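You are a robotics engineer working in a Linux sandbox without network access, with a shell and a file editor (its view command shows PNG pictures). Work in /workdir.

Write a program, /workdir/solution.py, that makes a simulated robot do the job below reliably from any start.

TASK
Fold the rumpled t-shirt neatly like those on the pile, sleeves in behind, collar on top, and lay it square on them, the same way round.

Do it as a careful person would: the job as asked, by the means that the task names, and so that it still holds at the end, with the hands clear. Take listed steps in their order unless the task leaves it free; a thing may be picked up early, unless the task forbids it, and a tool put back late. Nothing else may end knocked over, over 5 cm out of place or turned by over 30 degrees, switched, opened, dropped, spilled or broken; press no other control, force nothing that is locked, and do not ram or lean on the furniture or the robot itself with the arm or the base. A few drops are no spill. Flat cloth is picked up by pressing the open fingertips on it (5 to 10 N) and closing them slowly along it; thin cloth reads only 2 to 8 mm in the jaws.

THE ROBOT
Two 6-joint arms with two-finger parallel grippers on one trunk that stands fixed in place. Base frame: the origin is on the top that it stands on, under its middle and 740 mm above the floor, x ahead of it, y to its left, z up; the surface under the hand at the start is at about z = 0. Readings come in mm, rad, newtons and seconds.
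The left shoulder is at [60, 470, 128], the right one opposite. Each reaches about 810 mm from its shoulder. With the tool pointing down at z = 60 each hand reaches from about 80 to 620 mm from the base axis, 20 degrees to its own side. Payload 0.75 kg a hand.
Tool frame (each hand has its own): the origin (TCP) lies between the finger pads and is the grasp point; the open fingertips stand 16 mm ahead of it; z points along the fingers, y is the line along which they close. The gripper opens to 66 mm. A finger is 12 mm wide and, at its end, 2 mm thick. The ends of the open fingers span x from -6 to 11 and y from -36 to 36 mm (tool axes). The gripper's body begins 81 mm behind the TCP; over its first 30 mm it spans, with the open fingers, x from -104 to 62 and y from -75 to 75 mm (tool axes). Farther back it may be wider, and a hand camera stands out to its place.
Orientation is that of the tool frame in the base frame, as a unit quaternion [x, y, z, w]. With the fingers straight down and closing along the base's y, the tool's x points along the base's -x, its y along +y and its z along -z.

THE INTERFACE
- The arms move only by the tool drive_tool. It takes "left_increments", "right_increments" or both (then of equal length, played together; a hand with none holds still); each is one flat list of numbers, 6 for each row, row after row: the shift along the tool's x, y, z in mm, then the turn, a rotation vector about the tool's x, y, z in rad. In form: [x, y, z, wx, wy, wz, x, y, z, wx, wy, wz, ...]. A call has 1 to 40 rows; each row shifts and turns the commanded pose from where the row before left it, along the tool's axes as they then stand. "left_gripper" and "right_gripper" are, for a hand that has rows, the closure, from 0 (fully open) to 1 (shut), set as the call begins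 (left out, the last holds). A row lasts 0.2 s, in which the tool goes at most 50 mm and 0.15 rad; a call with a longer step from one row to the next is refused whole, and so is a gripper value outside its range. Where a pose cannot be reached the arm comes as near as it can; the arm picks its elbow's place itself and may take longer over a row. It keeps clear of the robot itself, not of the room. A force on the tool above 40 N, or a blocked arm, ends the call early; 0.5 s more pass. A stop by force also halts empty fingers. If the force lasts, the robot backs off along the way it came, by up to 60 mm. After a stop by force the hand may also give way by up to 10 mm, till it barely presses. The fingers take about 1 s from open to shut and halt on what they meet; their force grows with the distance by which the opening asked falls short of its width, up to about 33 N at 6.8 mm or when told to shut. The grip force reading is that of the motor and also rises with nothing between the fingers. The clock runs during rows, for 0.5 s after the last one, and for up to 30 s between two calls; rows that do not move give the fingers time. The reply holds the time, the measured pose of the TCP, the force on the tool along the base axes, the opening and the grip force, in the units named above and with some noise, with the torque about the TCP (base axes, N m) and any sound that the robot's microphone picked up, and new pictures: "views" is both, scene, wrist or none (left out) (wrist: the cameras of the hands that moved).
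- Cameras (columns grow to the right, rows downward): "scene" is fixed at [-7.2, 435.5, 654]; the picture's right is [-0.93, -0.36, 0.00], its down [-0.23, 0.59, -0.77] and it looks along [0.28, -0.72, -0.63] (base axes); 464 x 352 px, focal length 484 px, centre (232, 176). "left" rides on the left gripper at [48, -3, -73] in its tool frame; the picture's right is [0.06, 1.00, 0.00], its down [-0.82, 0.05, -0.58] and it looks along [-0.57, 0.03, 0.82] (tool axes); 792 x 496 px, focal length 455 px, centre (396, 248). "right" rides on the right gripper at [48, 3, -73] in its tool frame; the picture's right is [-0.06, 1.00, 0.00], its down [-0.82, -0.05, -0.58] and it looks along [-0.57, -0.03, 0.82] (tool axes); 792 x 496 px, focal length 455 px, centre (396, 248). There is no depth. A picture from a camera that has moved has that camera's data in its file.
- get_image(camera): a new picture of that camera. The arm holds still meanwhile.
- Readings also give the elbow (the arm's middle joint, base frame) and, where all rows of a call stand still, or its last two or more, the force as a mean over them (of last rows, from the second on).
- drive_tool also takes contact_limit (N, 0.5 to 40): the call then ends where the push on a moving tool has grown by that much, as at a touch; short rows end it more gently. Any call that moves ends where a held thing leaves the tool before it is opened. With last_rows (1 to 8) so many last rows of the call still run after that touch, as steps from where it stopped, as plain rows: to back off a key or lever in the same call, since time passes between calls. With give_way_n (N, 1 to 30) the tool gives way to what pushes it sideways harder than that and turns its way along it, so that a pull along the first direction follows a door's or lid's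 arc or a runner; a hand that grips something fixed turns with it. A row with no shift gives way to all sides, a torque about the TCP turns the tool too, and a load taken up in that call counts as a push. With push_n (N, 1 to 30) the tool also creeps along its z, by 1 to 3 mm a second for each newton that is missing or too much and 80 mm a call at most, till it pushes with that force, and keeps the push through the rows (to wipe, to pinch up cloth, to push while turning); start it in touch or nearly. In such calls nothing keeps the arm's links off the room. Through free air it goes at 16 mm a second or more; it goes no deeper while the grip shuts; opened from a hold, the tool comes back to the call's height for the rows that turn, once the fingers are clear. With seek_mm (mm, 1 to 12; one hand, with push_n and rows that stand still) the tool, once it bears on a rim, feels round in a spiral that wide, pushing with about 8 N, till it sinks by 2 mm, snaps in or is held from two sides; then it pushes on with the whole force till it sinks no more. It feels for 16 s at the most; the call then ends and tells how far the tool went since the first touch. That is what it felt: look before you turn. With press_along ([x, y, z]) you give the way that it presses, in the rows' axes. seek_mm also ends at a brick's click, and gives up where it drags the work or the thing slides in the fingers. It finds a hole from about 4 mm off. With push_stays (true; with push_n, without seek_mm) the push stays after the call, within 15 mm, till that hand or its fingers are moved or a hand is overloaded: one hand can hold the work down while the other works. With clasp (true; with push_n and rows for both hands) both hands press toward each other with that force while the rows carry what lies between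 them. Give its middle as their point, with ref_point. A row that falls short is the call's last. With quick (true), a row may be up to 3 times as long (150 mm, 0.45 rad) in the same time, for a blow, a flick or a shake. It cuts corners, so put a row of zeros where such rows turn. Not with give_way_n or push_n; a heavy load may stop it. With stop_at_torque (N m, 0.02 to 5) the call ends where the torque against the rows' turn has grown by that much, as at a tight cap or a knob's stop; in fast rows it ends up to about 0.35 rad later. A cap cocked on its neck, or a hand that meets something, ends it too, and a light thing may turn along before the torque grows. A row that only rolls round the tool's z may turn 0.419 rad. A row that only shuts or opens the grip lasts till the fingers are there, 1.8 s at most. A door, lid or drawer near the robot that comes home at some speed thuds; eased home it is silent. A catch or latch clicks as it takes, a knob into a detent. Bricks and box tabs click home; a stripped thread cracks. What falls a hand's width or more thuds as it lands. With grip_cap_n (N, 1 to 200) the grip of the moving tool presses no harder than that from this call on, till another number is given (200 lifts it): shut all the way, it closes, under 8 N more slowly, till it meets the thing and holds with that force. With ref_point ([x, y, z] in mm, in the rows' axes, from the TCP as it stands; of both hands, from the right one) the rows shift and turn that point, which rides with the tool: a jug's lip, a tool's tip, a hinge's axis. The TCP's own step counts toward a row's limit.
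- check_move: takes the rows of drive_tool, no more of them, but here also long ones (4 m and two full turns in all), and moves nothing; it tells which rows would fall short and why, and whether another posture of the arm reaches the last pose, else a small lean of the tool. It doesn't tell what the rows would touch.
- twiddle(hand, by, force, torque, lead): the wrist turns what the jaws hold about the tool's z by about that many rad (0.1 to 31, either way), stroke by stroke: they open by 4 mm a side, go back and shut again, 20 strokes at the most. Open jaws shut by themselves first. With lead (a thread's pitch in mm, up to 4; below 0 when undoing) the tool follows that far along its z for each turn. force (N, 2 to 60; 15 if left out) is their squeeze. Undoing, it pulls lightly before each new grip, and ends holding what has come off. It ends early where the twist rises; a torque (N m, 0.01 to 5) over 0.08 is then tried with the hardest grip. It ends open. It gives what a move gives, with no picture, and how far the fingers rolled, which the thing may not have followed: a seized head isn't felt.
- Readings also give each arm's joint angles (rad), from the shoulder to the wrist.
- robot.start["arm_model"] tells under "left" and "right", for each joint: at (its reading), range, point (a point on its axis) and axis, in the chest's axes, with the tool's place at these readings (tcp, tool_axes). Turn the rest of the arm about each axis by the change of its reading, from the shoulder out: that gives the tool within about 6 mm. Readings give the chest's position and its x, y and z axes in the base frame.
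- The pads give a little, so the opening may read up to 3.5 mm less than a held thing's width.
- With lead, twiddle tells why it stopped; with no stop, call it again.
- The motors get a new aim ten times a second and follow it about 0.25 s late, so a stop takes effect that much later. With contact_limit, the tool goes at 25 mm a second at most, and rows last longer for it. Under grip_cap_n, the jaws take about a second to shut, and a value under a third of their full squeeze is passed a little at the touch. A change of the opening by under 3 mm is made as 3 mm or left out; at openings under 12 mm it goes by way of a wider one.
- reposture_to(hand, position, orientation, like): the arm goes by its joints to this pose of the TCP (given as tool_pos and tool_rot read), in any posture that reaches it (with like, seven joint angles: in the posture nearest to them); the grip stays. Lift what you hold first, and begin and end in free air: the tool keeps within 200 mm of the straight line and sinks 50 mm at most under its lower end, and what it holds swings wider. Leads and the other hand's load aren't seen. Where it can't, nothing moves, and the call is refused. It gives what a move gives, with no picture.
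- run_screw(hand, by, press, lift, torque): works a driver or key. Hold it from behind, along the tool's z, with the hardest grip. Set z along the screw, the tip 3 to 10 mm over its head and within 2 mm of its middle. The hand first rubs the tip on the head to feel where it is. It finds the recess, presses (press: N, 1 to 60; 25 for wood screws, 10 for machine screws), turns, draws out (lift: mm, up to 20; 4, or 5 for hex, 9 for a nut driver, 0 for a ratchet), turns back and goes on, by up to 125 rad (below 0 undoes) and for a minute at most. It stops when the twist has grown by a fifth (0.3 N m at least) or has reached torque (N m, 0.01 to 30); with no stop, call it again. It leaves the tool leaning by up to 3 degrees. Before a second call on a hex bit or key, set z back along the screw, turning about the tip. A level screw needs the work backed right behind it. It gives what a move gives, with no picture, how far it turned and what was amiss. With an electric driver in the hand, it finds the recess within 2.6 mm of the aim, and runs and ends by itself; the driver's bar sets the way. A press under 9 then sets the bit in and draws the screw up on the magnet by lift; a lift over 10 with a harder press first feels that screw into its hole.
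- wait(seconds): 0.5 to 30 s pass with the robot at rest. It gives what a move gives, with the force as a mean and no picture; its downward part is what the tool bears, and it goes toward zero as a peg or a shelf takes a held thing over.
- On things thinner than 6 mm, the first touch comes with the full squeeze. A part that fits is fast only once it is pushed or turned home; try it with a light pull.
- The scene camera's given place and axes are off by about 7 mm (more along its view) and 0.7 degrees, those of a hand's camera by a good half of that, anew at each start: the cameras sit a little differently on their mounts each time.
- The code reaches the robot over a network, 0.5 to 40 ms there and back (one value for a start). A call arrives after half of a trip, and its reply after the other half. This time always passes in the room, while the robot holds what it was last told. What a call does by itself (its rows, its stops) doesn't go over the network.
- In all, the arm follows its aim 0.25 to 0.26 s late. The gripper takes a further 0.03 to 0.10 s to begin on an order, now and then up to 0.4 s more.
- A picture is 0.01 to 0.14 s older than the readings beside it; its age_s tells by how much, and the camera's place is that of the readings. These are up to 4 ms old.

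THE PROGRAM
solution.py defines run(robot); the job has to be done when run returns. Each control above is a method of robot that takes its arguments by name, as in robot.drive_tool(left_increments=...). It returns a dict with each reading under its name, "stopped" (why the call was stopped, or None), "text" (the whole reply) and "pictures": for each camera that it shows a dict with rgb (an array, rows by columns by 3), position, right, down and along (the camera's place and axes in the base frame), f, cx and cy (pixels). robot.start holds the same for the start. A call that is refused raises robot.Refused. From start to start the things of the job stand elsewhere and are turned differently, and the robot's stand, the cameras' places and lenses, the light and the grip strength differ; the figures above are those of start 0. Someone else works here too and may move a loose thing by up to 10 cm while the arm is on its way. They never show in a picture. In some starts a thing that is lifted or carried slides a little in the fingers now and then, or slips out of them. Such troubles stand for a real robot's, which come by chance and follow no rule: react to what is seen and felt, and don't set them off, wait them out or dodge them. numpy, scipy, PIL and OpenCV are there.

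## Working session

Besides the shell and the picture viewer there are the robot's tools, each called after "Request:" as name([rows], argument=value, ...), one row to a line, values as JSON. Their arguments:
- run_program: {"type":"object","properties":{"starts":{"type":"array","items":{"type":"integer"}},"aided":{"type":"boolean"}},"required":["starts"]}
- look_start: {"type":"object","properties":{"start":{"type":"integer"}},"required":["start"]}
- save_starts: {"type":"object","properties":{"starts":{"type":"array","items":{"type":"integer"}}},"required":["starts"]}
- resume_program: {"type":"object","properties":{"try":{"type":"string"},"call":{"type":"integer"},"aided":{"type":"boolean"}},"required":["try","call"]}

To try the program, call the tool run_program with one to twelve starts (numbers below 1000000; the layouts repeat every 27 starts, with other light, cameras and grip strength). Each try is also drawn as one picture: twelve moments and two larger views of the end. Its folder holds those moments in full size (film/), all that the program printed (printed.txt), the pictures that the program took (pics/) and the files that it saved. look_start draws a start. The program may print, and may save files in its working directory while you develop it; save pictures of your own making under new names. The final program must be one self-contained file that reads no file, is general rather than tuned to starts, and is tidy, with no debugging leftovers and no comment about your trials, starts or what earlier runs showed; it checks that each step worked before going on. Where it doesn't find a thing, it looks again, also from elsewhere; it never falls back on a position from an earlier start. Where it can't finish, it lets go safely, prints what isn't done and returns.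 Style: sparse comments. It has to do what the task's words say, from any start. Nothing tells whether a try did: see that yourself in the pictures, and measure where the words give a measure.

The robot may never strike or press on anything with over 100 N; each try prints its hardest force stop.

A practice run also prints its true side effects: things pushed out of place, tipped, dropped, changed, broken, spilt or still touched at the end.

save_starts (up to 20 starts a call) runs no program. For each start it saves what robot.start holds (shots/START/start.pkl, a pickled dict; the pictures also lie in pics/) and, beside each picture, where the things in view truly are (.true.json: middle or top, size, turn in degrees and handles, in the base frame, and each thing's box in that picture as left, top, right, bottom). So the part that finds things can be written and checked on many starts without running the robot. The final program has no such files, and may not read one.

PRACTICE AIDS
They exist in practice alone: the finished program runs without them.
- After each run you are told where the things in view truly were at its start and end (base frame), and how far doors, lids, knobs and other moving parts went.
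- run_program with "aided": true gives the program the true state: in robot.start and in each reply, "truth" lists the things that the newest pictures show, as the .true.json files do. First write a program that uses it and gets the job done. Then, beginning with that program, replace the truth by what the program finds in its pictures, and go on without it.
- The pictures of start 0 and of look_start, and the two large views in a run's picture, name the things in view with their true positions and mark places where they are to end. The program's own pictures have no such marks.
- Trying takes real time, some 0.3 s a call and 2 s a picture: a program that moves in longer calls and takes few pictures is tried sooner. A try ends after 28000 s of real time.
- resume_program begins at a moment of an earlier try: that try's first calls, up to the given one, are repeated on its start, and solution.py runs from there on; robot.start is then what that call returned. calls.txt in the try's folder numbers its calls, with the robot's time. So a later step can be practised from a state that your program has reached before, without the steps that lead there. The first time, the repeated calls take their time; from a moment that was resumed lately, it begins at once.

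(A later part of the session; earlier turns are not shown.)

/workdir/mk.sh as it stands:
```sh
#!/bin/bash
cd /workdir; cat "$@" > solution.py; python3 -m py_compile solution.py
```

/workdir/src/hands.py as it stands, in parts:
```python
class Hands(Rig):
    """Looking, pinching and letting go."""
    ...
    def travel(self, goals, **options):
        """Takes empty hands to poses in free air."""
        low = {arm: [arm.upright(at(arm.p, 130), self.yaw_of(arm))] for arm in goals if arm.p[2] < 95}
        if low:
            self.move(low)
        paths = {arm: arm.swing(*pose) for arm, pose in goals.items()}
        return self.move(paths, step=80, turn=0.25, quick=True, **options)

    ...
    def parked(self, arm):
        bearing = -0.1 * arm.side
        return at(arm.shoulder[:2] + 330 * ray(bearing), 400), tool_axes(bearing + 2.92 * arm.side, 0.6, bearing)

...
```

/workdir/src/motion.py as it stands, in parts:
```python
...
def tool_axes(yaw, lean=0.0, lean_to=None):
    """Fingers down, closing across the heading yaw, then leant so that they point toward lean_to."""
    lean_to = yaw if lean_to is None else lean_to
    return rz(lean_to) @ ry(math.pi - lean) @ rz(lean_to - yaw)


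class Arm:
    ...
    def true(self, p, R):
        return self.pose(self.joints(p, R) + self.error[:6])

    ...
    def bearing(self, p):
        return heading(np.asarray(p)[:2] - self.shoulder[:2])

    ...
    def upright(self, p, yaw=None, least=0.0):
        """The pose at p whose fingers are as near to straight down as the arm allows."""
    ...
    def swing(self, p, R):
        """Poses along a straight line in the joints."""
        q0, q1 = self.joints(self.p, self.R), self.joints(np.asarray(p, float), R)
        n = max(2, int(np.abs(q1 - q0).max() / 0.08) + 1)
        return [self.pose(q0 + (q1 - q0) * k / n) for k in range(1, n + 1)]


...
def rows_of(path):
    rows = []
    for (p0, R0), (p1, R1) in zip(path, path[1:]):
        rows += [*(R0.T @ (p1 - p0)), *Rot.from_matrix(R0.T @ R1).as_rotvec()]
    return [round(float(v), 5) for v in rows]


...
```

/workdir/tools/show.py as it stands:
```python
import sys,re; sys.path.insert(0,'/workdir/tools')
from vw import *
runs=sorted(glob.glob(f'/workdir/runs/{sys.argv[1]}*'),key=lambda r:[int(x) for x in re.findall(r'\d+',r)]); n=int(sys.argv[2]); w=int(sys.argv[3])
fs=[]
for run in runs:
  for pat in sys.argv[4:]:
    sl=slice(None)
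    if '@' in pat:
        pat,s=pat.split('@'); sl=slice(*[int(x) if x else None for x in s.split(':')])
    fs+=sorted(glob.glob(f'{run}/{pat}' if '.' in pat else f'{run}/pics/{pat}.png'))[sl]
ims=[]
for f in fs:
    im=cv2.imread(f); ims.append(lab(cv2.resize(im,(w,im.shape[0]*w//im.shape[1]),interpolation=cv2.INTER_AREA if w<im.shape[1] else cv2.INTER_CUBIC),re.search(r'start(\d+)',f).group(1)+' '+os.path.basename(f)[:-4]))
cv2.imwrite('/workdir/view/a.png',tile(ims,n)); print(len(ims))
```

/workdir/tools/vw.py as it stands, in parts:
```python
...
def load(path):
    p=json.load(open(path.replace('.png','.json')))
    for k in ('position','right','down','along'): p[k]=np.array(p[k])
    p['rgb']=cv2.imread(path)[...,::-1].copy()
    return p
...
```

View /workdir/view/b.png

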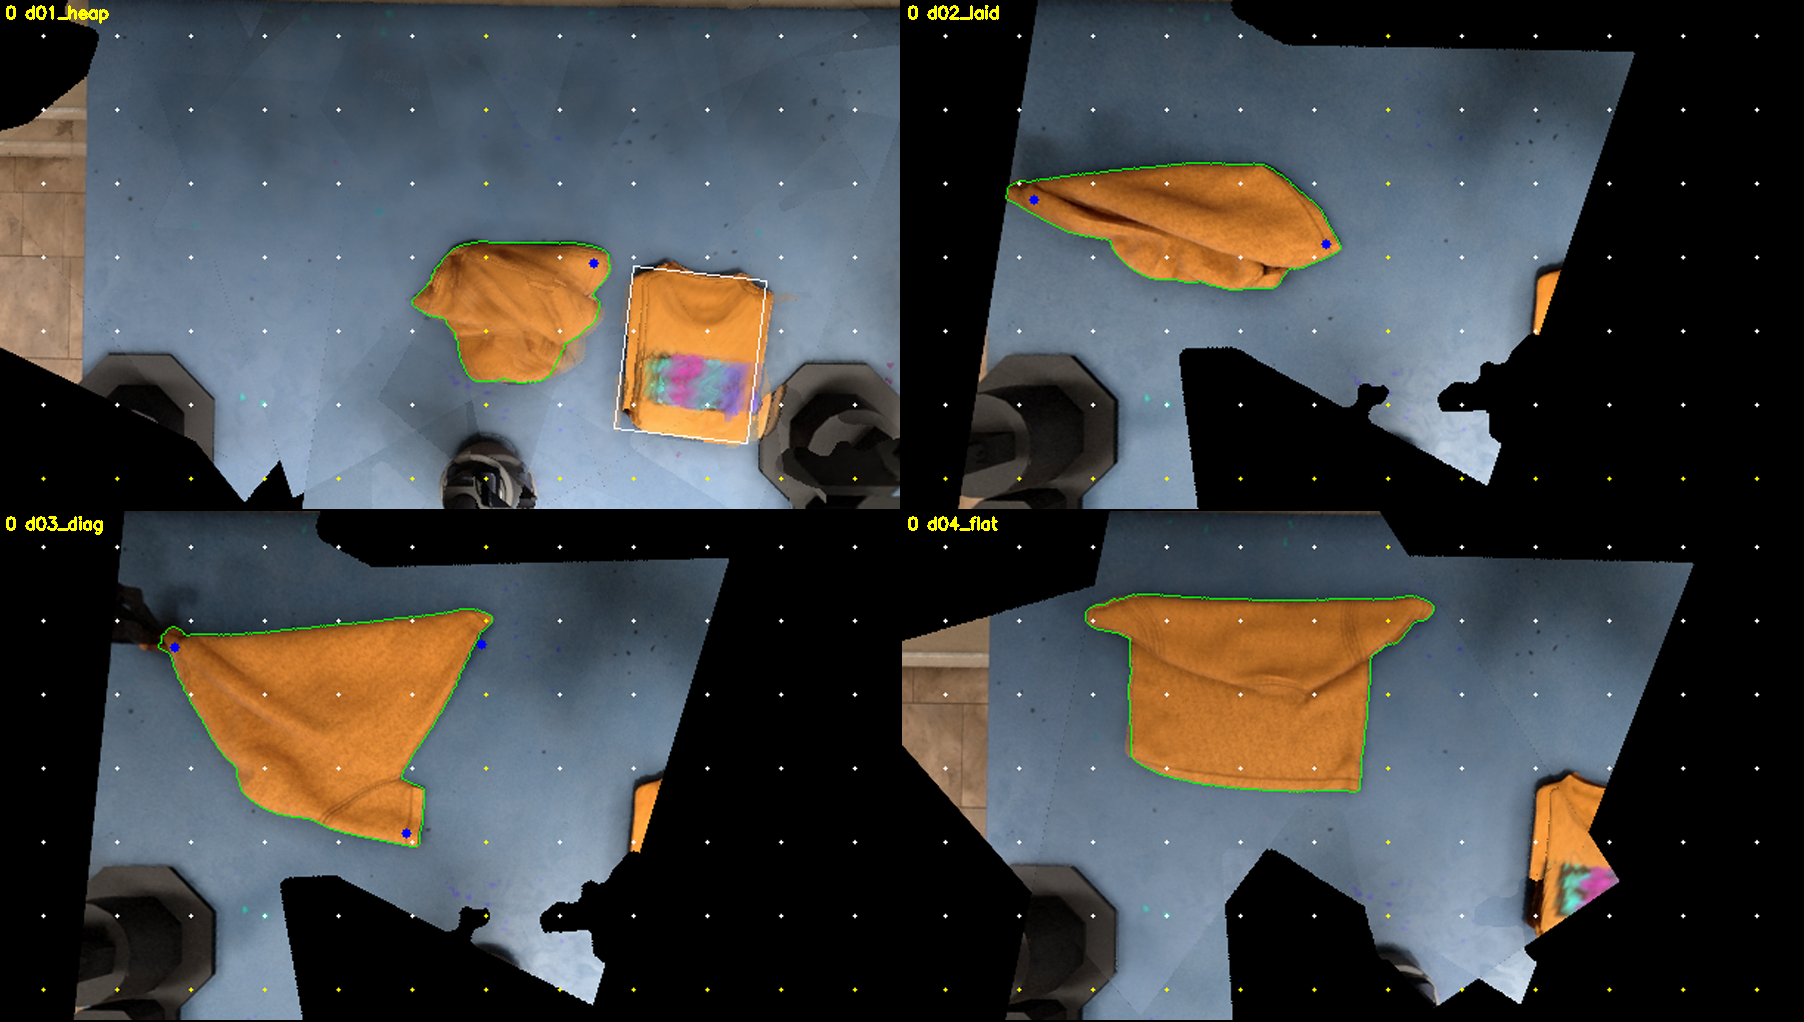

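View /workdir/runs/008_start8/film.png

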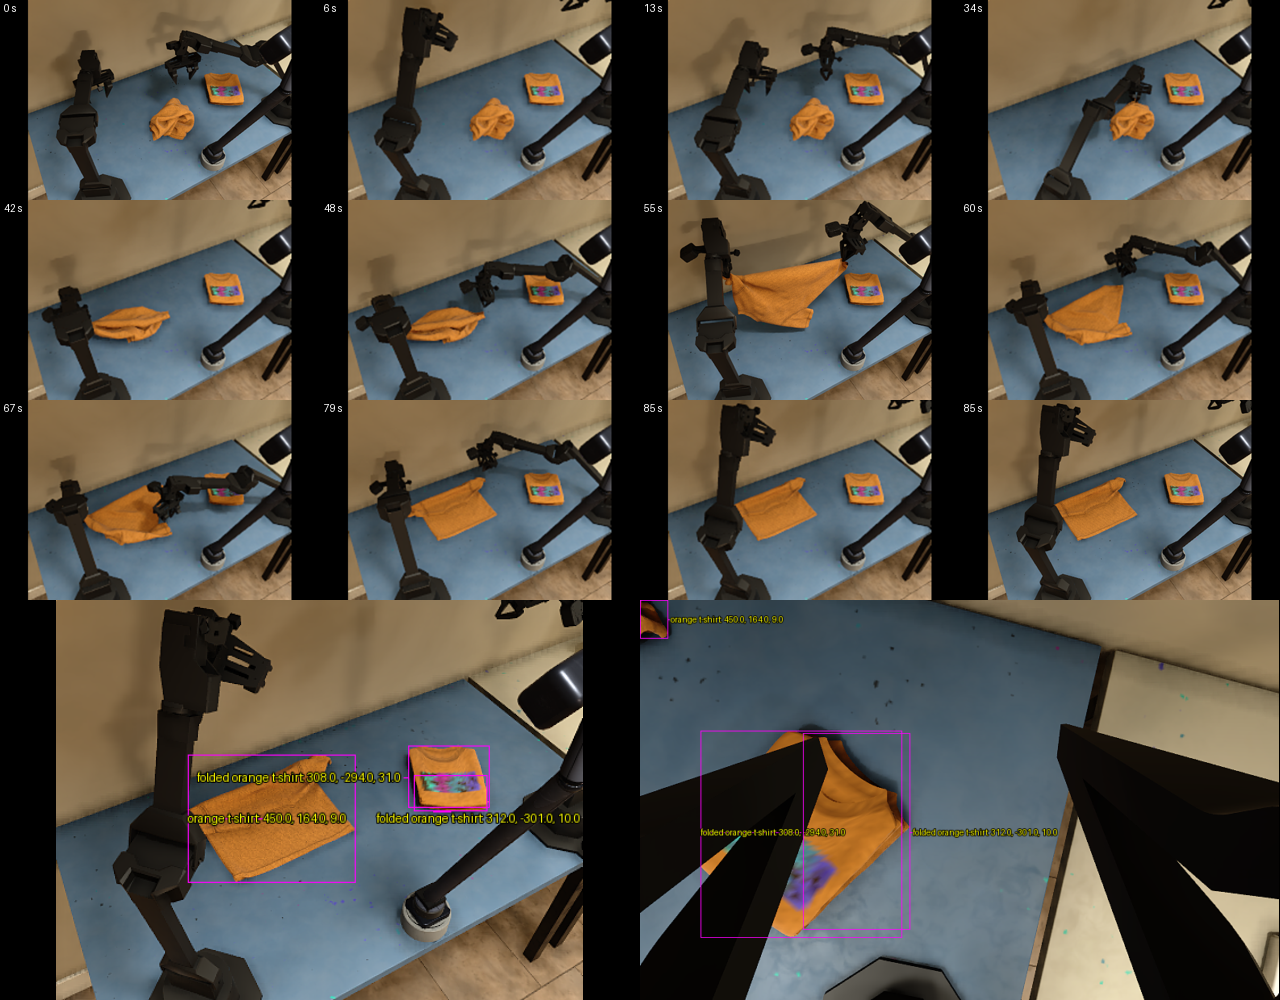

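```bash
cd /workdir && ls runs/008_start8/pics | grep png | tr '\n' ' ' && python3 tools/show.py 008_start8 3 640 '*_scene@1:' '*_left@-3:' '*_right@-5:'
```

```text
000_left.png 000_right.png 000_scene.png 002_left.png 002_right.png 003_left.png 003_right.png 005_left.png 005_right.png 007_left.png 007_right.png 009_left.png 009_right.png 020_right.png 026_left.png 026_right.png 026_scene.png 031_right.png 037_left.png 037_right.png 037_scene.png 042_left.png 042_right.png 043_left.png 043_right.png 10
```

View /workdir/view/a.png

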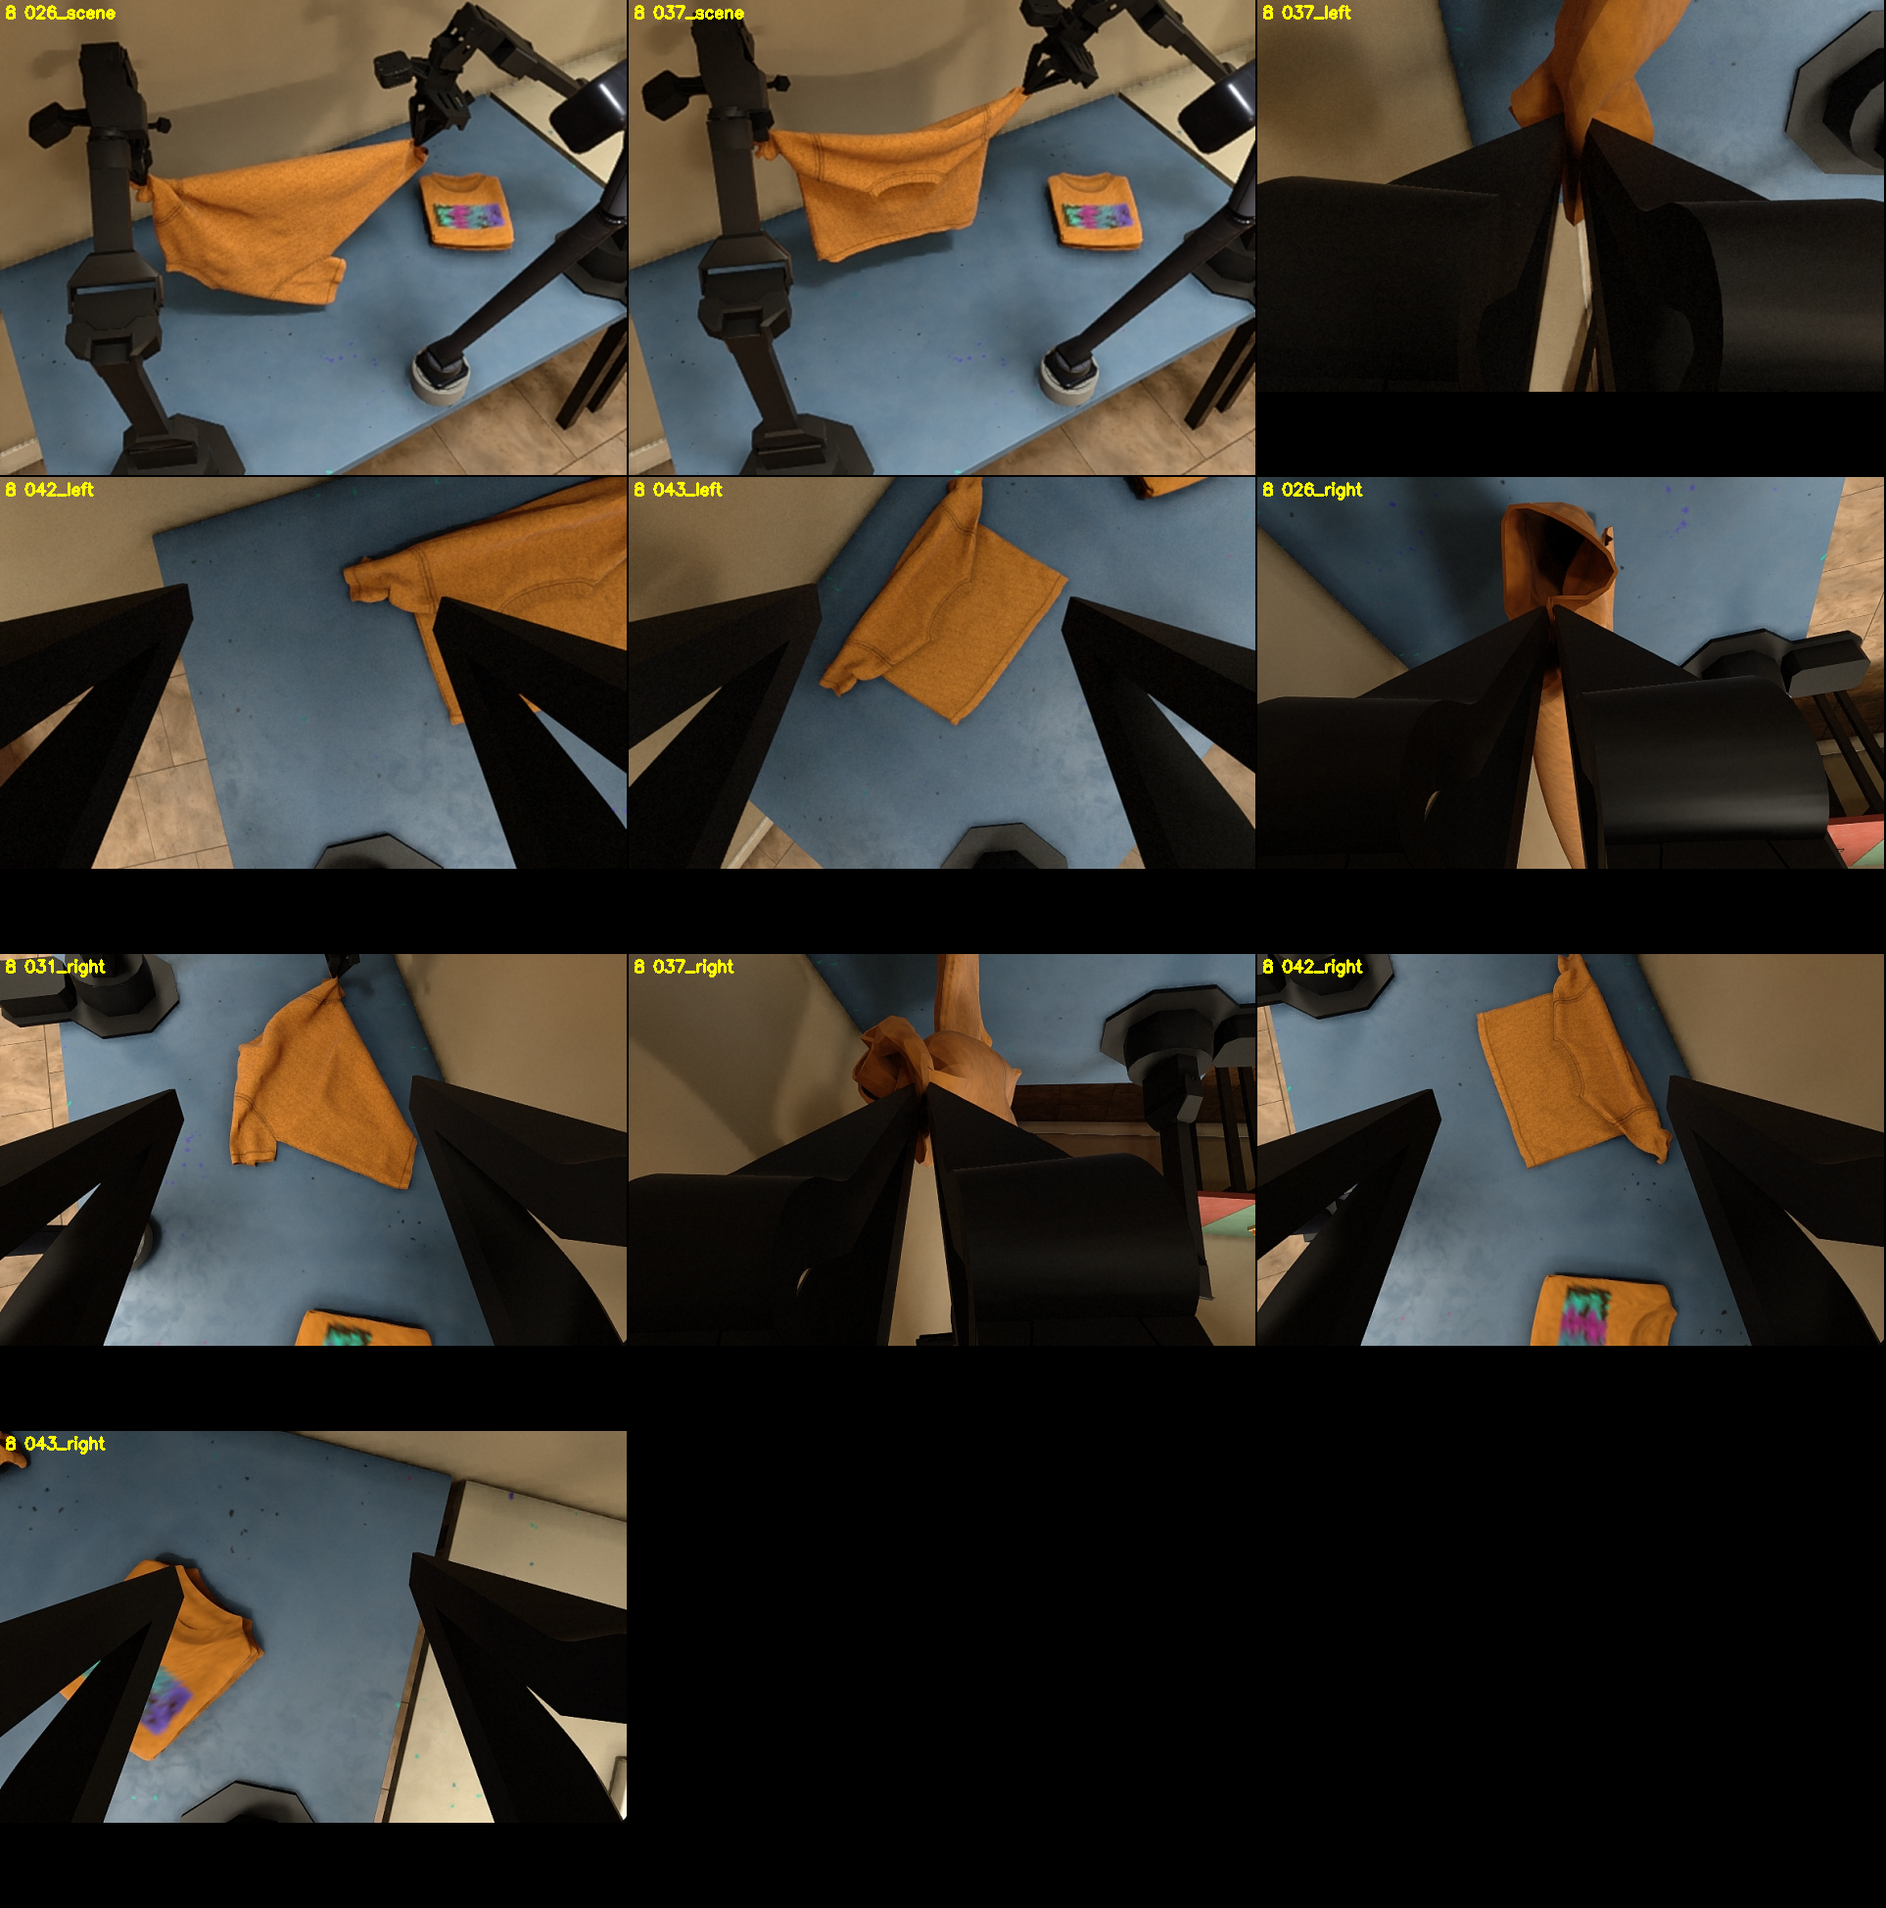

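```bash
cd /workdir && cat tools/vw.py && python3 - <<'E'
import cv2,numpy as np
a=cv2.imread('runs/008_start8/pics/043_left.png')[0:330,220:580]
b=cv2.imread('runs/008_start8/pics/037_scene.png')[60:210,90:310]
c=cv2.imread('runs/008_start1/pics/'+sorted(f for f in __import__('os').listdir('runs/008_start1/pics') if f.endswith('left.png'))[-1])[0:330,220:580]
o=np.hstack([cv2.resize(a,(900,825),interpolation=cv2.INTER_CUBIC),cv2.resize(c,(900,825),interpolation=cv2.INTER_CUBIC)])
cv2.imwrite('view/a.png',o)
E
python3 tools/show.py 008 4 460 'd*laid.png' >/dev/null; cp view/a.png view/b.png; python3 - <<'E'
import cv2,numpy as np,os
os.chdir('/workdir')
a=cv2.imread('runs/008_start8/pics/043_left.png')[0:330,220:580]
c=cv2.imread('runs/008_start1/pics/'+sorted(f for f in os.listdir('runs/008_start1/pics') if f.endswith('left.png'))[-1])[0:330,220:580]
cv2.imwrite('view/a.png',np.hstack([cv2.resize(a,(900,825),interpolation=cv2.INTER_CUBIC),cv2.resize(c,(900,825),interpolation=cv2.INTER_CUBIC)]))
E
```

```text
import numpy as np, cv2, json, pickle, glob, os
def load(path):
    p=json.load(open(path.replace('.png','.json')))
    for k in ('position','right','down','along'): p[k]=np.array(p[k])
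    p['rgb']=cv2.imread(path)[...,::-1].copy()
    return p
def project(p,P):
    d=np.asarray(P,float)-p['position']; z=d@p['along']
    return np.stack([p['cx']+p['f']*(d@p['right'])/z,p['cy']+p['f']*(d@p['down'])/z],-1),z
def top(p,z=0,xr=(-100,700),yr=(-650,750),s=2.,grid=True):
    X,Y=np.meshgrid(np.arange(xr[1],xr[0],-s),np.arange(yr[1],yr[0],-s),indexing='ij')
    uv,d=project(p,np.stack([X,Y,np.full_like(X,z)],-1)); uv[d<1]=-9
    im=cv2.remap(p['rgb'][...,::-1],uv[...,0].astype('f4')-.5,uv[...,1].astype('f4')-.5,cv2.INTER_CUBIC)
    if grid:
        for x in range(int(np.ceil(xr[0]/100))*100,int(xr[1]),100):
            for y in range(int(np.ceil(yr[0]/100))*100,int(yr[1]),100):
                cv2.drawMarker(im,(int((yr[1]-y)/s),int((xr[1]-x)/s)),(255,255,255) if x and y else (0,255,255),0,5)
    return im
def tile(ims,n):
    ims=list(ims)
    h=max(i.shape[0] for i in ims); w=max(i.shape[1] for i in ims)
    ims=[cv2.copyMakeBorder(i,0,h-i.shape[0]+2,0,w-i.shape[1]+2,0) for i in ims]
    while len(ims)%n: ims.append(ims[0]*0)
    return np.vstack([np.hstack(ims[i:i+n]) for i in range(0,len(ims),n)])
def lab(im,t):
    im=np.ascontiguousarray(im); cv2.putText(im,str(t),(5,18),0,0.55,(0,255,255),2); return im
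```

View /workdir/view/a.png

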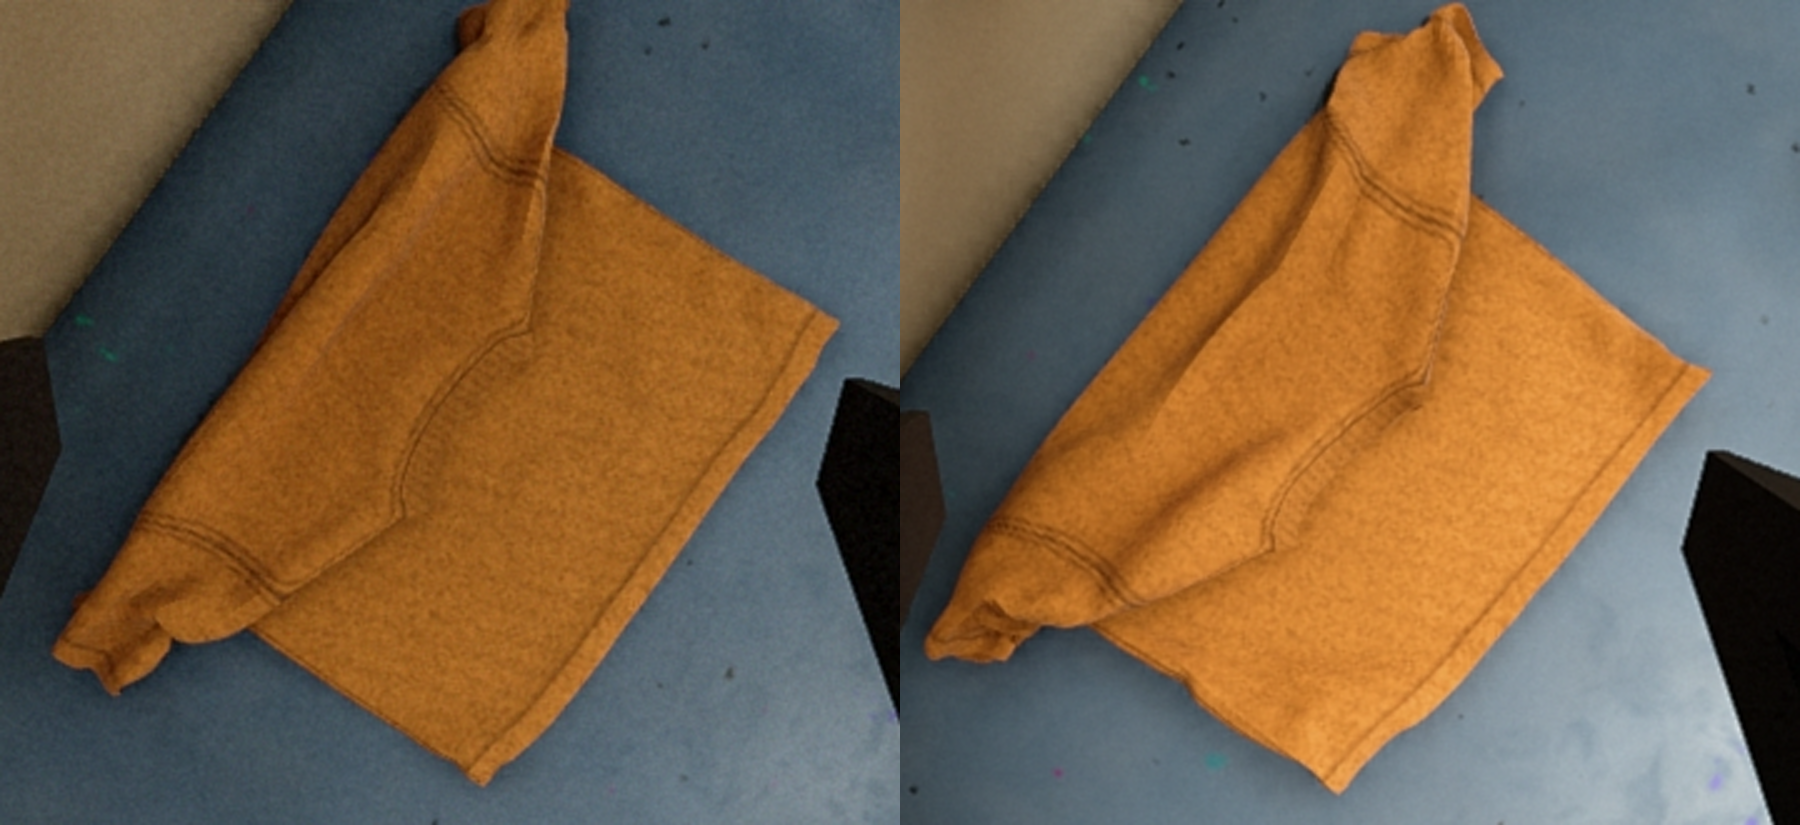

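View /workdir/view/b.png

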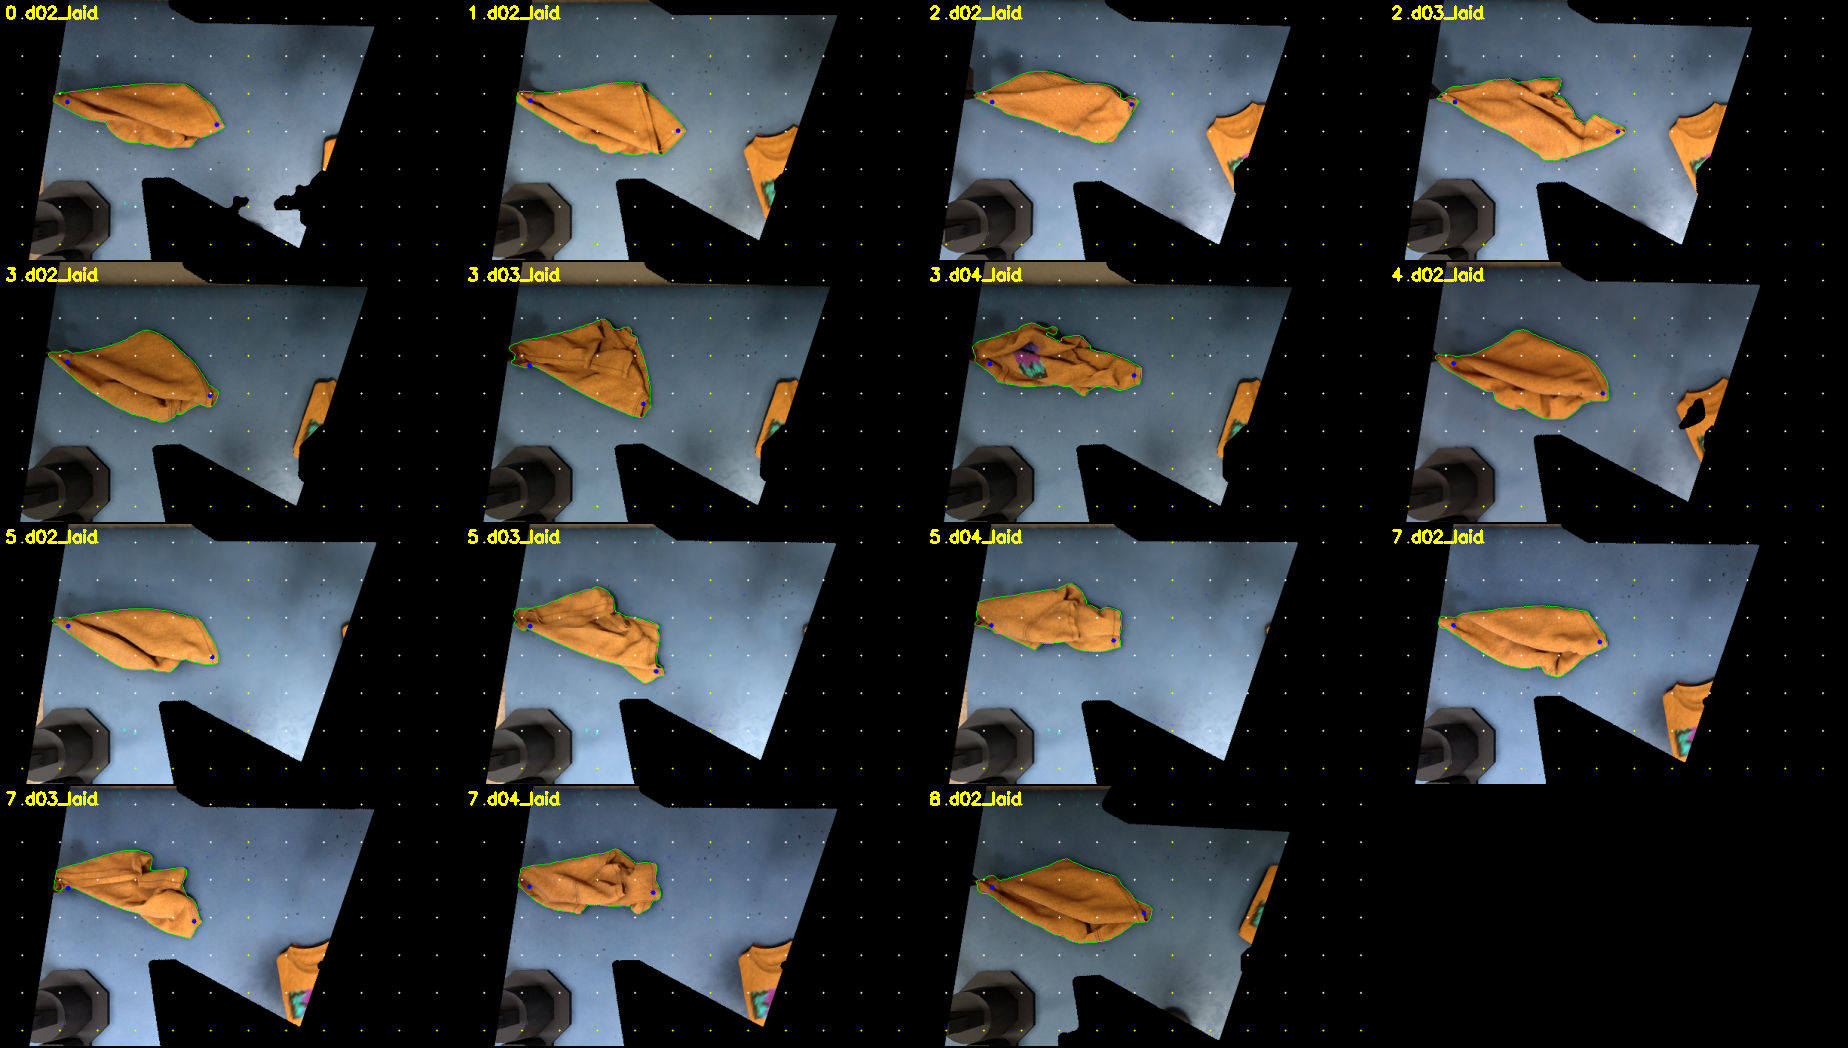

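```bash
cd /workdir && python3 tools/show.py 008 3 620 'd*diag.png' 'd*flat.png'
```

```text
10
```

View /workdir/view/a.png

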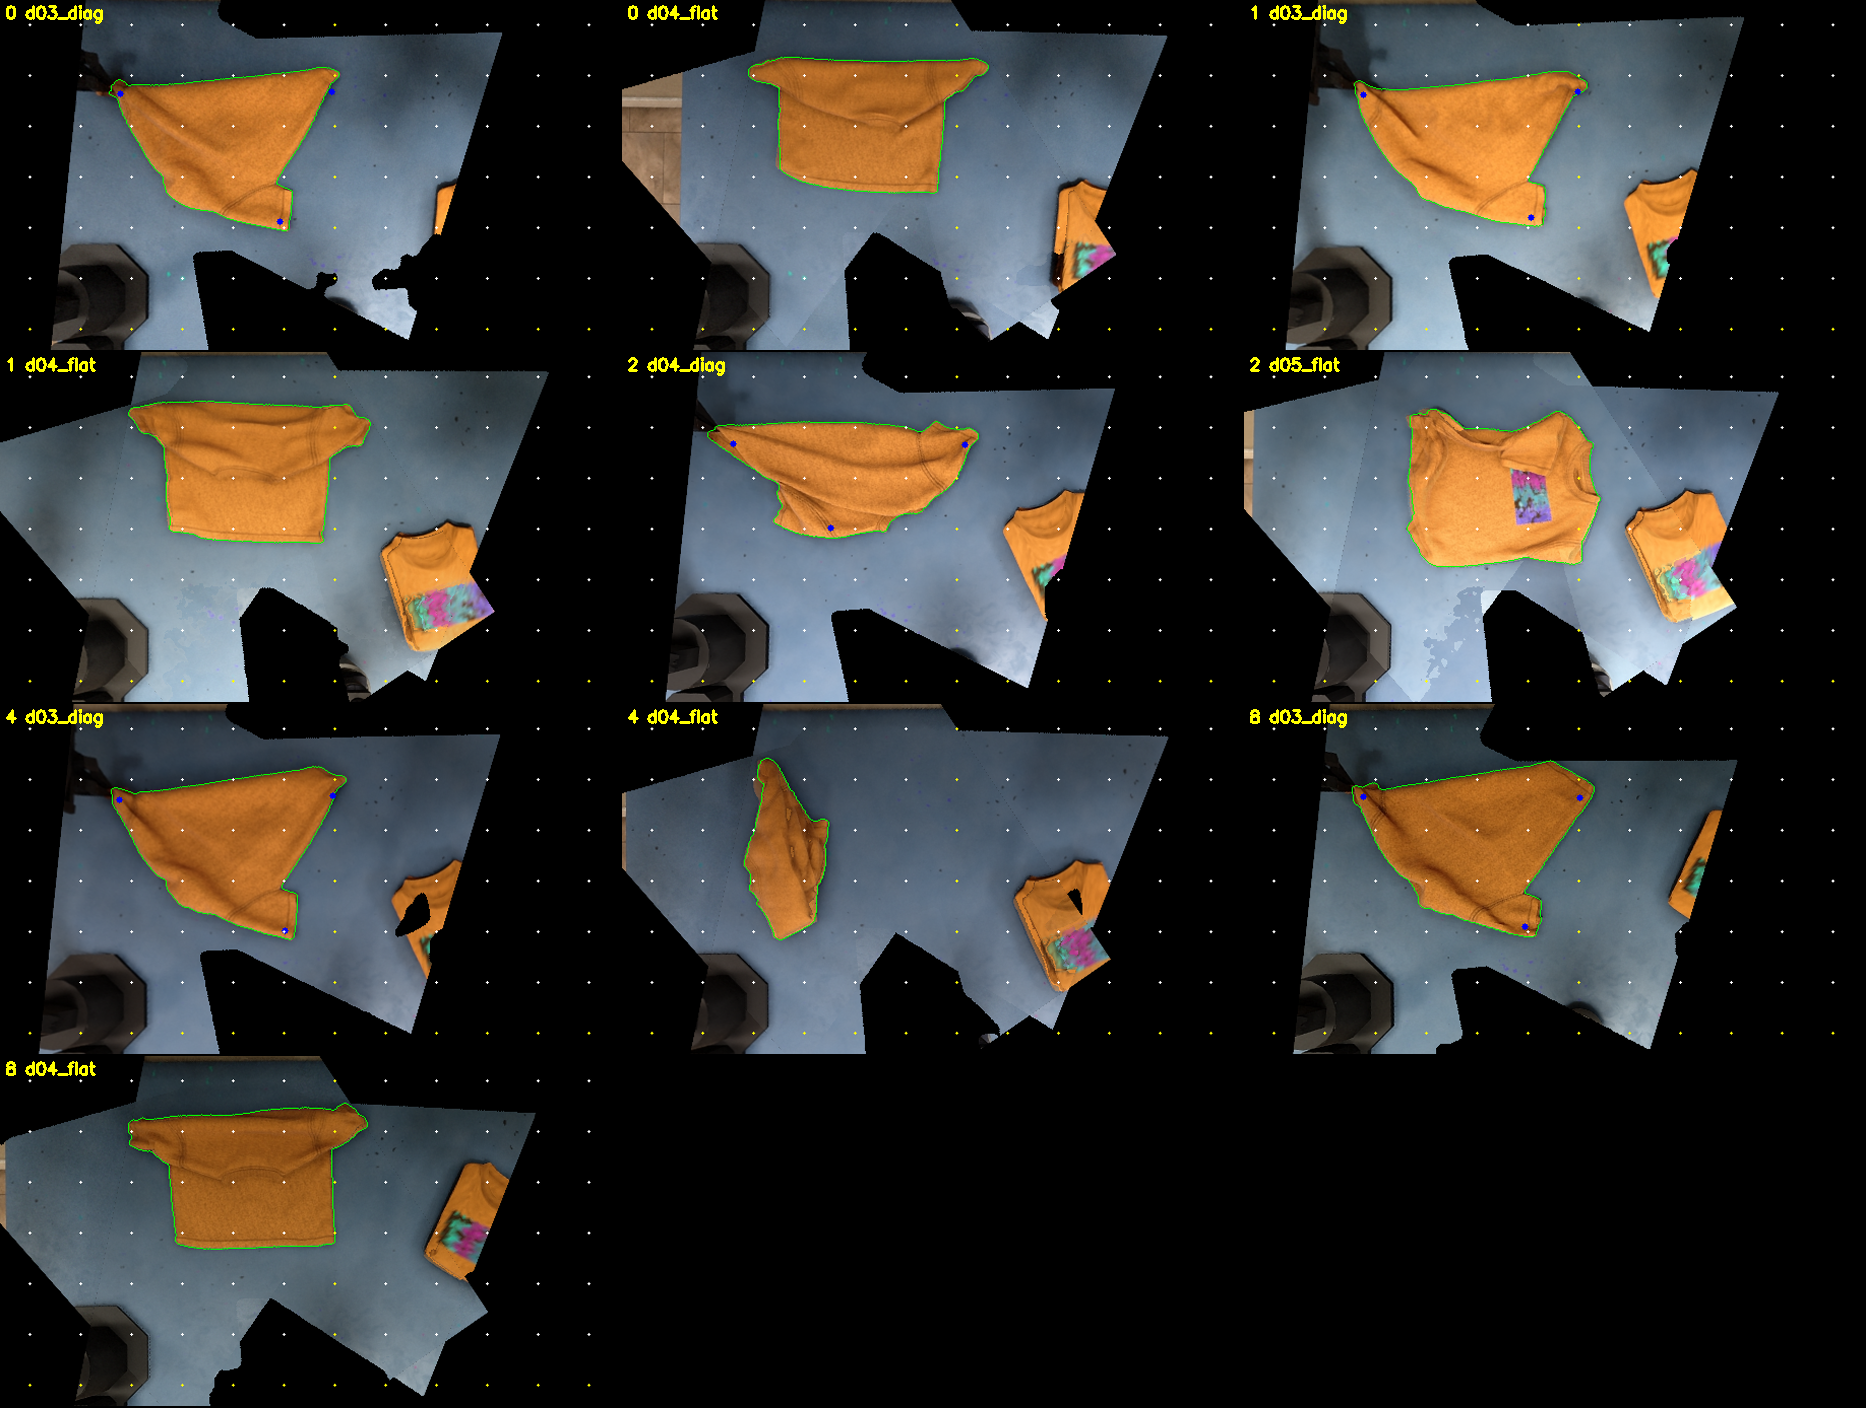

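```bash
cd /workdir && cat > exp/k1.py <<'E'

def run(robot):
    g = Hands(robot); L, R = g.arms
    g.travel({L: g.parked(L)})
    first = True
    for arm, z in ((R, 20), (R, 400)):
      for dyaw in (0, 1.57, -1.57, 2.9):
        print('arm', arm.name, 'z', z, 'dyaw', dyaw)
        for y in (-340, -250, -160, -70, 0, 70, 140):
            line = ''
            for x in (-20, 20, 60, 100, 140, 180, 220, 260):
                p = np.array([x, y, z], float)
                try: pose = arm.upright(p, arm.bearing(p) + dyaw)
                except Trouble: line += ' x'; continue
                r = robot.check_move(**{arm.name + '_increments': rows_of([(arm.p, arm.R), pose])})
                if first or (x, y, z, dyaw) == (140, 70, 20, 0): print(r['text'][:600]); first = False
                t = r['text']
                line += ' B' if 'body' in t else ' s' if 'short' in t and 'by' in t else ' .'
            print(f'{y:5d}', line)
E
./mk.sh src/motion.py src/vision.py src/hands.py src/debug.py exp/k1.py
```

```text
(no output)
```

Request:
run_program(starts=[4], aided=true)

```text
start 4: the program ran to its end; ended at 4 s after 449 calls; force stops 0; side effects: none; picture: runs/009_start4/film.png
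truly, at the start (base frame, mm): orange t-shirt middle [295.0, 59.0, 26.0], its own corners (two of the hem, then the upper outer ends) [[313.0, 56.0, 1.0], [270.0, 107.0, 1.0], [243.0, 139.0, 5.0], [372.0, -2.0, 1.0]], the middle of its top edge [275.0, 173.0, 1.0], 24% lying open; folded orange t-shirt middle [215.0, -231.0, 31.0], turned -69.0 degrees; folded orange t-shirt middle [228.0, -233.0, 10.0], turned -72.0 degrees
truly, at the end (base frame, mm): orange t-shirt middle [295.0, 59.0, 26.0], its own corners (two of the hem, then the upper outer ends) [[313.0, 56.0, 1.0], [270.0, 107.0, 1.0], [243.0, 139.0, 5.0], [372.0, -2.0, 1.0]], the middle of its top edge [275.0, 173.0, 1.0], 24% lying open; folded orange t-shirt middle [215.0, -231.0, 31.0], turned -69.0 degrees; folded orange t-shirt middle [228.0, -233.0, 10.0], turned -72.0 degrees
arm right z 20 dyaw 0
right hand would fall short: row 1 (row 1: the arm would meet the robot's body; short by 236.0 mm and 1.012 rad; no clear posture reaches the last pose from here)
 -340  B B B . . . . .
 -250  B B B B . . . .
 -160  B B B B . . . .
  -70  B B B B B . . .
    0  B B B B B . . .
right hand would fall short: row 1 (row 1: the arm would meet the robot's body; short by 87.0 mm and 0.384 rad; no clear posture reaches the last pose from here; it does with the tool turned by [0.035, 0.262, 0.0] rad about the base axes)
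   70  B B B B B B . .
  140  B B B B B B . .
arm right z 20 dyaw 1.57
 -340  B s B B B . . .
 -250  B s B B . . . .
 -160  B B B B . . . .
  -70  B B B B B . . .
    0  B B B B B . . .
   70  B B B B B B . .
  140  B B B B B B . .
arm right z 20 dyaw -1.57
 -340  B B B B B . . .
 -250  B B B B . . . .
 -160  B B B B . . . .
  -70  B B B B B . . .
    0  B B B B B . . .
   70  B B B B B B . .
  140  B B B B B B . .
arm right z 20 dyaw 2.9
 -340  B B B s s s s s
 -250  B B B s s s s s
 -160  B B B B s s s s
  -70  B B B B s s s s
    0  B B B B B s s s
   70  B B B B B s s s
  140  B B B B B s s s
arm right z 400 dyaw 0
 -340  B B B . . . . .
 -250  B B B B . . . .
 -160  B B B B . . . .
  -70  B B B B B . . .
    0  B B B B B . . .
   70  B B B B B B . .
  140  B B B B B B . .
arm right z 400 dyaw 1.57
 -340  B s B . . . . .
 -250  B s B B . . . .
 -160  B s B B . . . .
  -70  B s B B B . . .
    0  s s s B B . . .
   70  s s s B B B B s
  140  s s s B B B s s
arm right z 400 dyaw -1.57
 -340  B B B . . . . .
 -250  B B B B . . . .
 -160  B B B B . . . .
  -70  B B B B B . . .
    0  B B B B B . . .
   70  B B B B B B . .
  140  B B B B B B . .
arm right z 400 dyaw 2.9
 -340  B B B s s s s s
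 -250  B B B s s s s s
 -160  B B B B s s s s
  -70  B B B B s s s s
    0  B B B B s s s s
   70  B B B B s s s s
  140  B B s s s s s s
```

```bash
cd /workdir && cat > exp/k1.py <<'E'
import re
def run(robot):
    g = Hands(robot); L, R = g.arms
    g.travel({L: g.parked(L)})
    arm = R
    ys = (-400, -340, -280, -220, -160, -100, -40, 20, 80, 160)
    print(' ' * 34, ' '.join(f'{y:5d}' for y in ys))
    H = math.pi / 2
    for z in (50, 250, 500):
      for yaw, lean, to in ((0, 0, 0), (H, 0, 0), (2 * H, 0, 0), (-H, 0, 0), (H, .4, 2 * H), (H, .8, 2 * H), (2 * H, .4, 2 * H), (2 * H, .8, 2 * H), (2 * H, 1.3, 2 * H), (0, .5, 0), (0, .7, H), (H, .7, H), (2 * H, .7, H)):
        if z > 50 and (lean or yaw not in (0, H)) and (yaw, lean) != (H, .7): continue
        line = ''
        for y in ys:
            Rm = tool_axes(yaw, lean, to)
            way = [(arm.p, arm.R)] + arm.swing(np.array([300., y, z]), Rm)[::3] + [(np.array([300., y, z]), Rm), (np.array([-100., y, z]), Rm)]
            n = len(way) - 1
            t = robot.check_move(right_increments=rows_of(way))['text']
            m = re.search(rf'row {n}: (.*?); short by ([\d.]+) mm', t)
            early = re.search(rf'row {n - 1}: ', t)
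            line += '     ?' if early else f" {float(m.group(2)) - 100:4.0f}{'B' if 'body' in m.group(1) else 's'}" if m else '  free'
        print(f'z {z:3d} yaw {yaw:5.2f} lean {lean:.1f} to {to:4.2f}', line)
    print(t)
E
./mk.sh src/motion.py src/vision.py src/hands.py src/debug.py exp/k1.py; python3 - <<'E'
import json,glob
for s in range(27):
    t=[]
    for f in glob.glob(f'/workdir/shots/{s}/pics/*.true.json'):
        d=json.load(open(f)); d=d if isinstance(d,list) else d.get('things',d)
        t+=[x for x in d if 'folded' in x['name']]
    t=sorted(t,key=lambda x:-x['centre'][2])
    print(s,[int(v) for v in t[0]['centre'][:2]],int(t[0].get('turn',t[0].get('yaw_deg',0))+90) if t else None,end=' | ') if t else print(s,None,end=' | ')
print(t[0])
E
```

```text
0 [175, -274] 90 | 1 [188, -196] 90 | 2 [249, -203] 90 | 3 [217, -230] 90 | 4 [215, -231] 90 | 5 [281, -337] 90 | 6 [234, -166] 90 | 7 [122, -178] 90 | 8 [308, -294] 90 | 9 [144, -256] 90 | 10 [270, -272] 90 | 11 [295, -307] 90 | 12 [210, -279] 90 | 13 [227, -234] 90 | 14 [186, -212] 90 | 15 [213, -181] 90 | 16 [177, -183] 90 | 17 [201, -214] 90 | 18 [246, -284] 90 | 19 [256, -220] 90 | 20 [254, -276] 90 | 21 [236, -271] 90 | 22 [234, -202] 90 | 23 None | 24 None | 25 [175, -212] 90 | 26 [228, -272] 90 | {'name': 'folded orange t-shirt', 'centre': [228.0, -272.0, 31.0], 'size': [189.0, 229.0, 21.0], 'yaw': -108.0, 'tilt': 0, 'foot_top_z': [21.0, 42.0], 'box': [196, 131, 324, 218]}
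```

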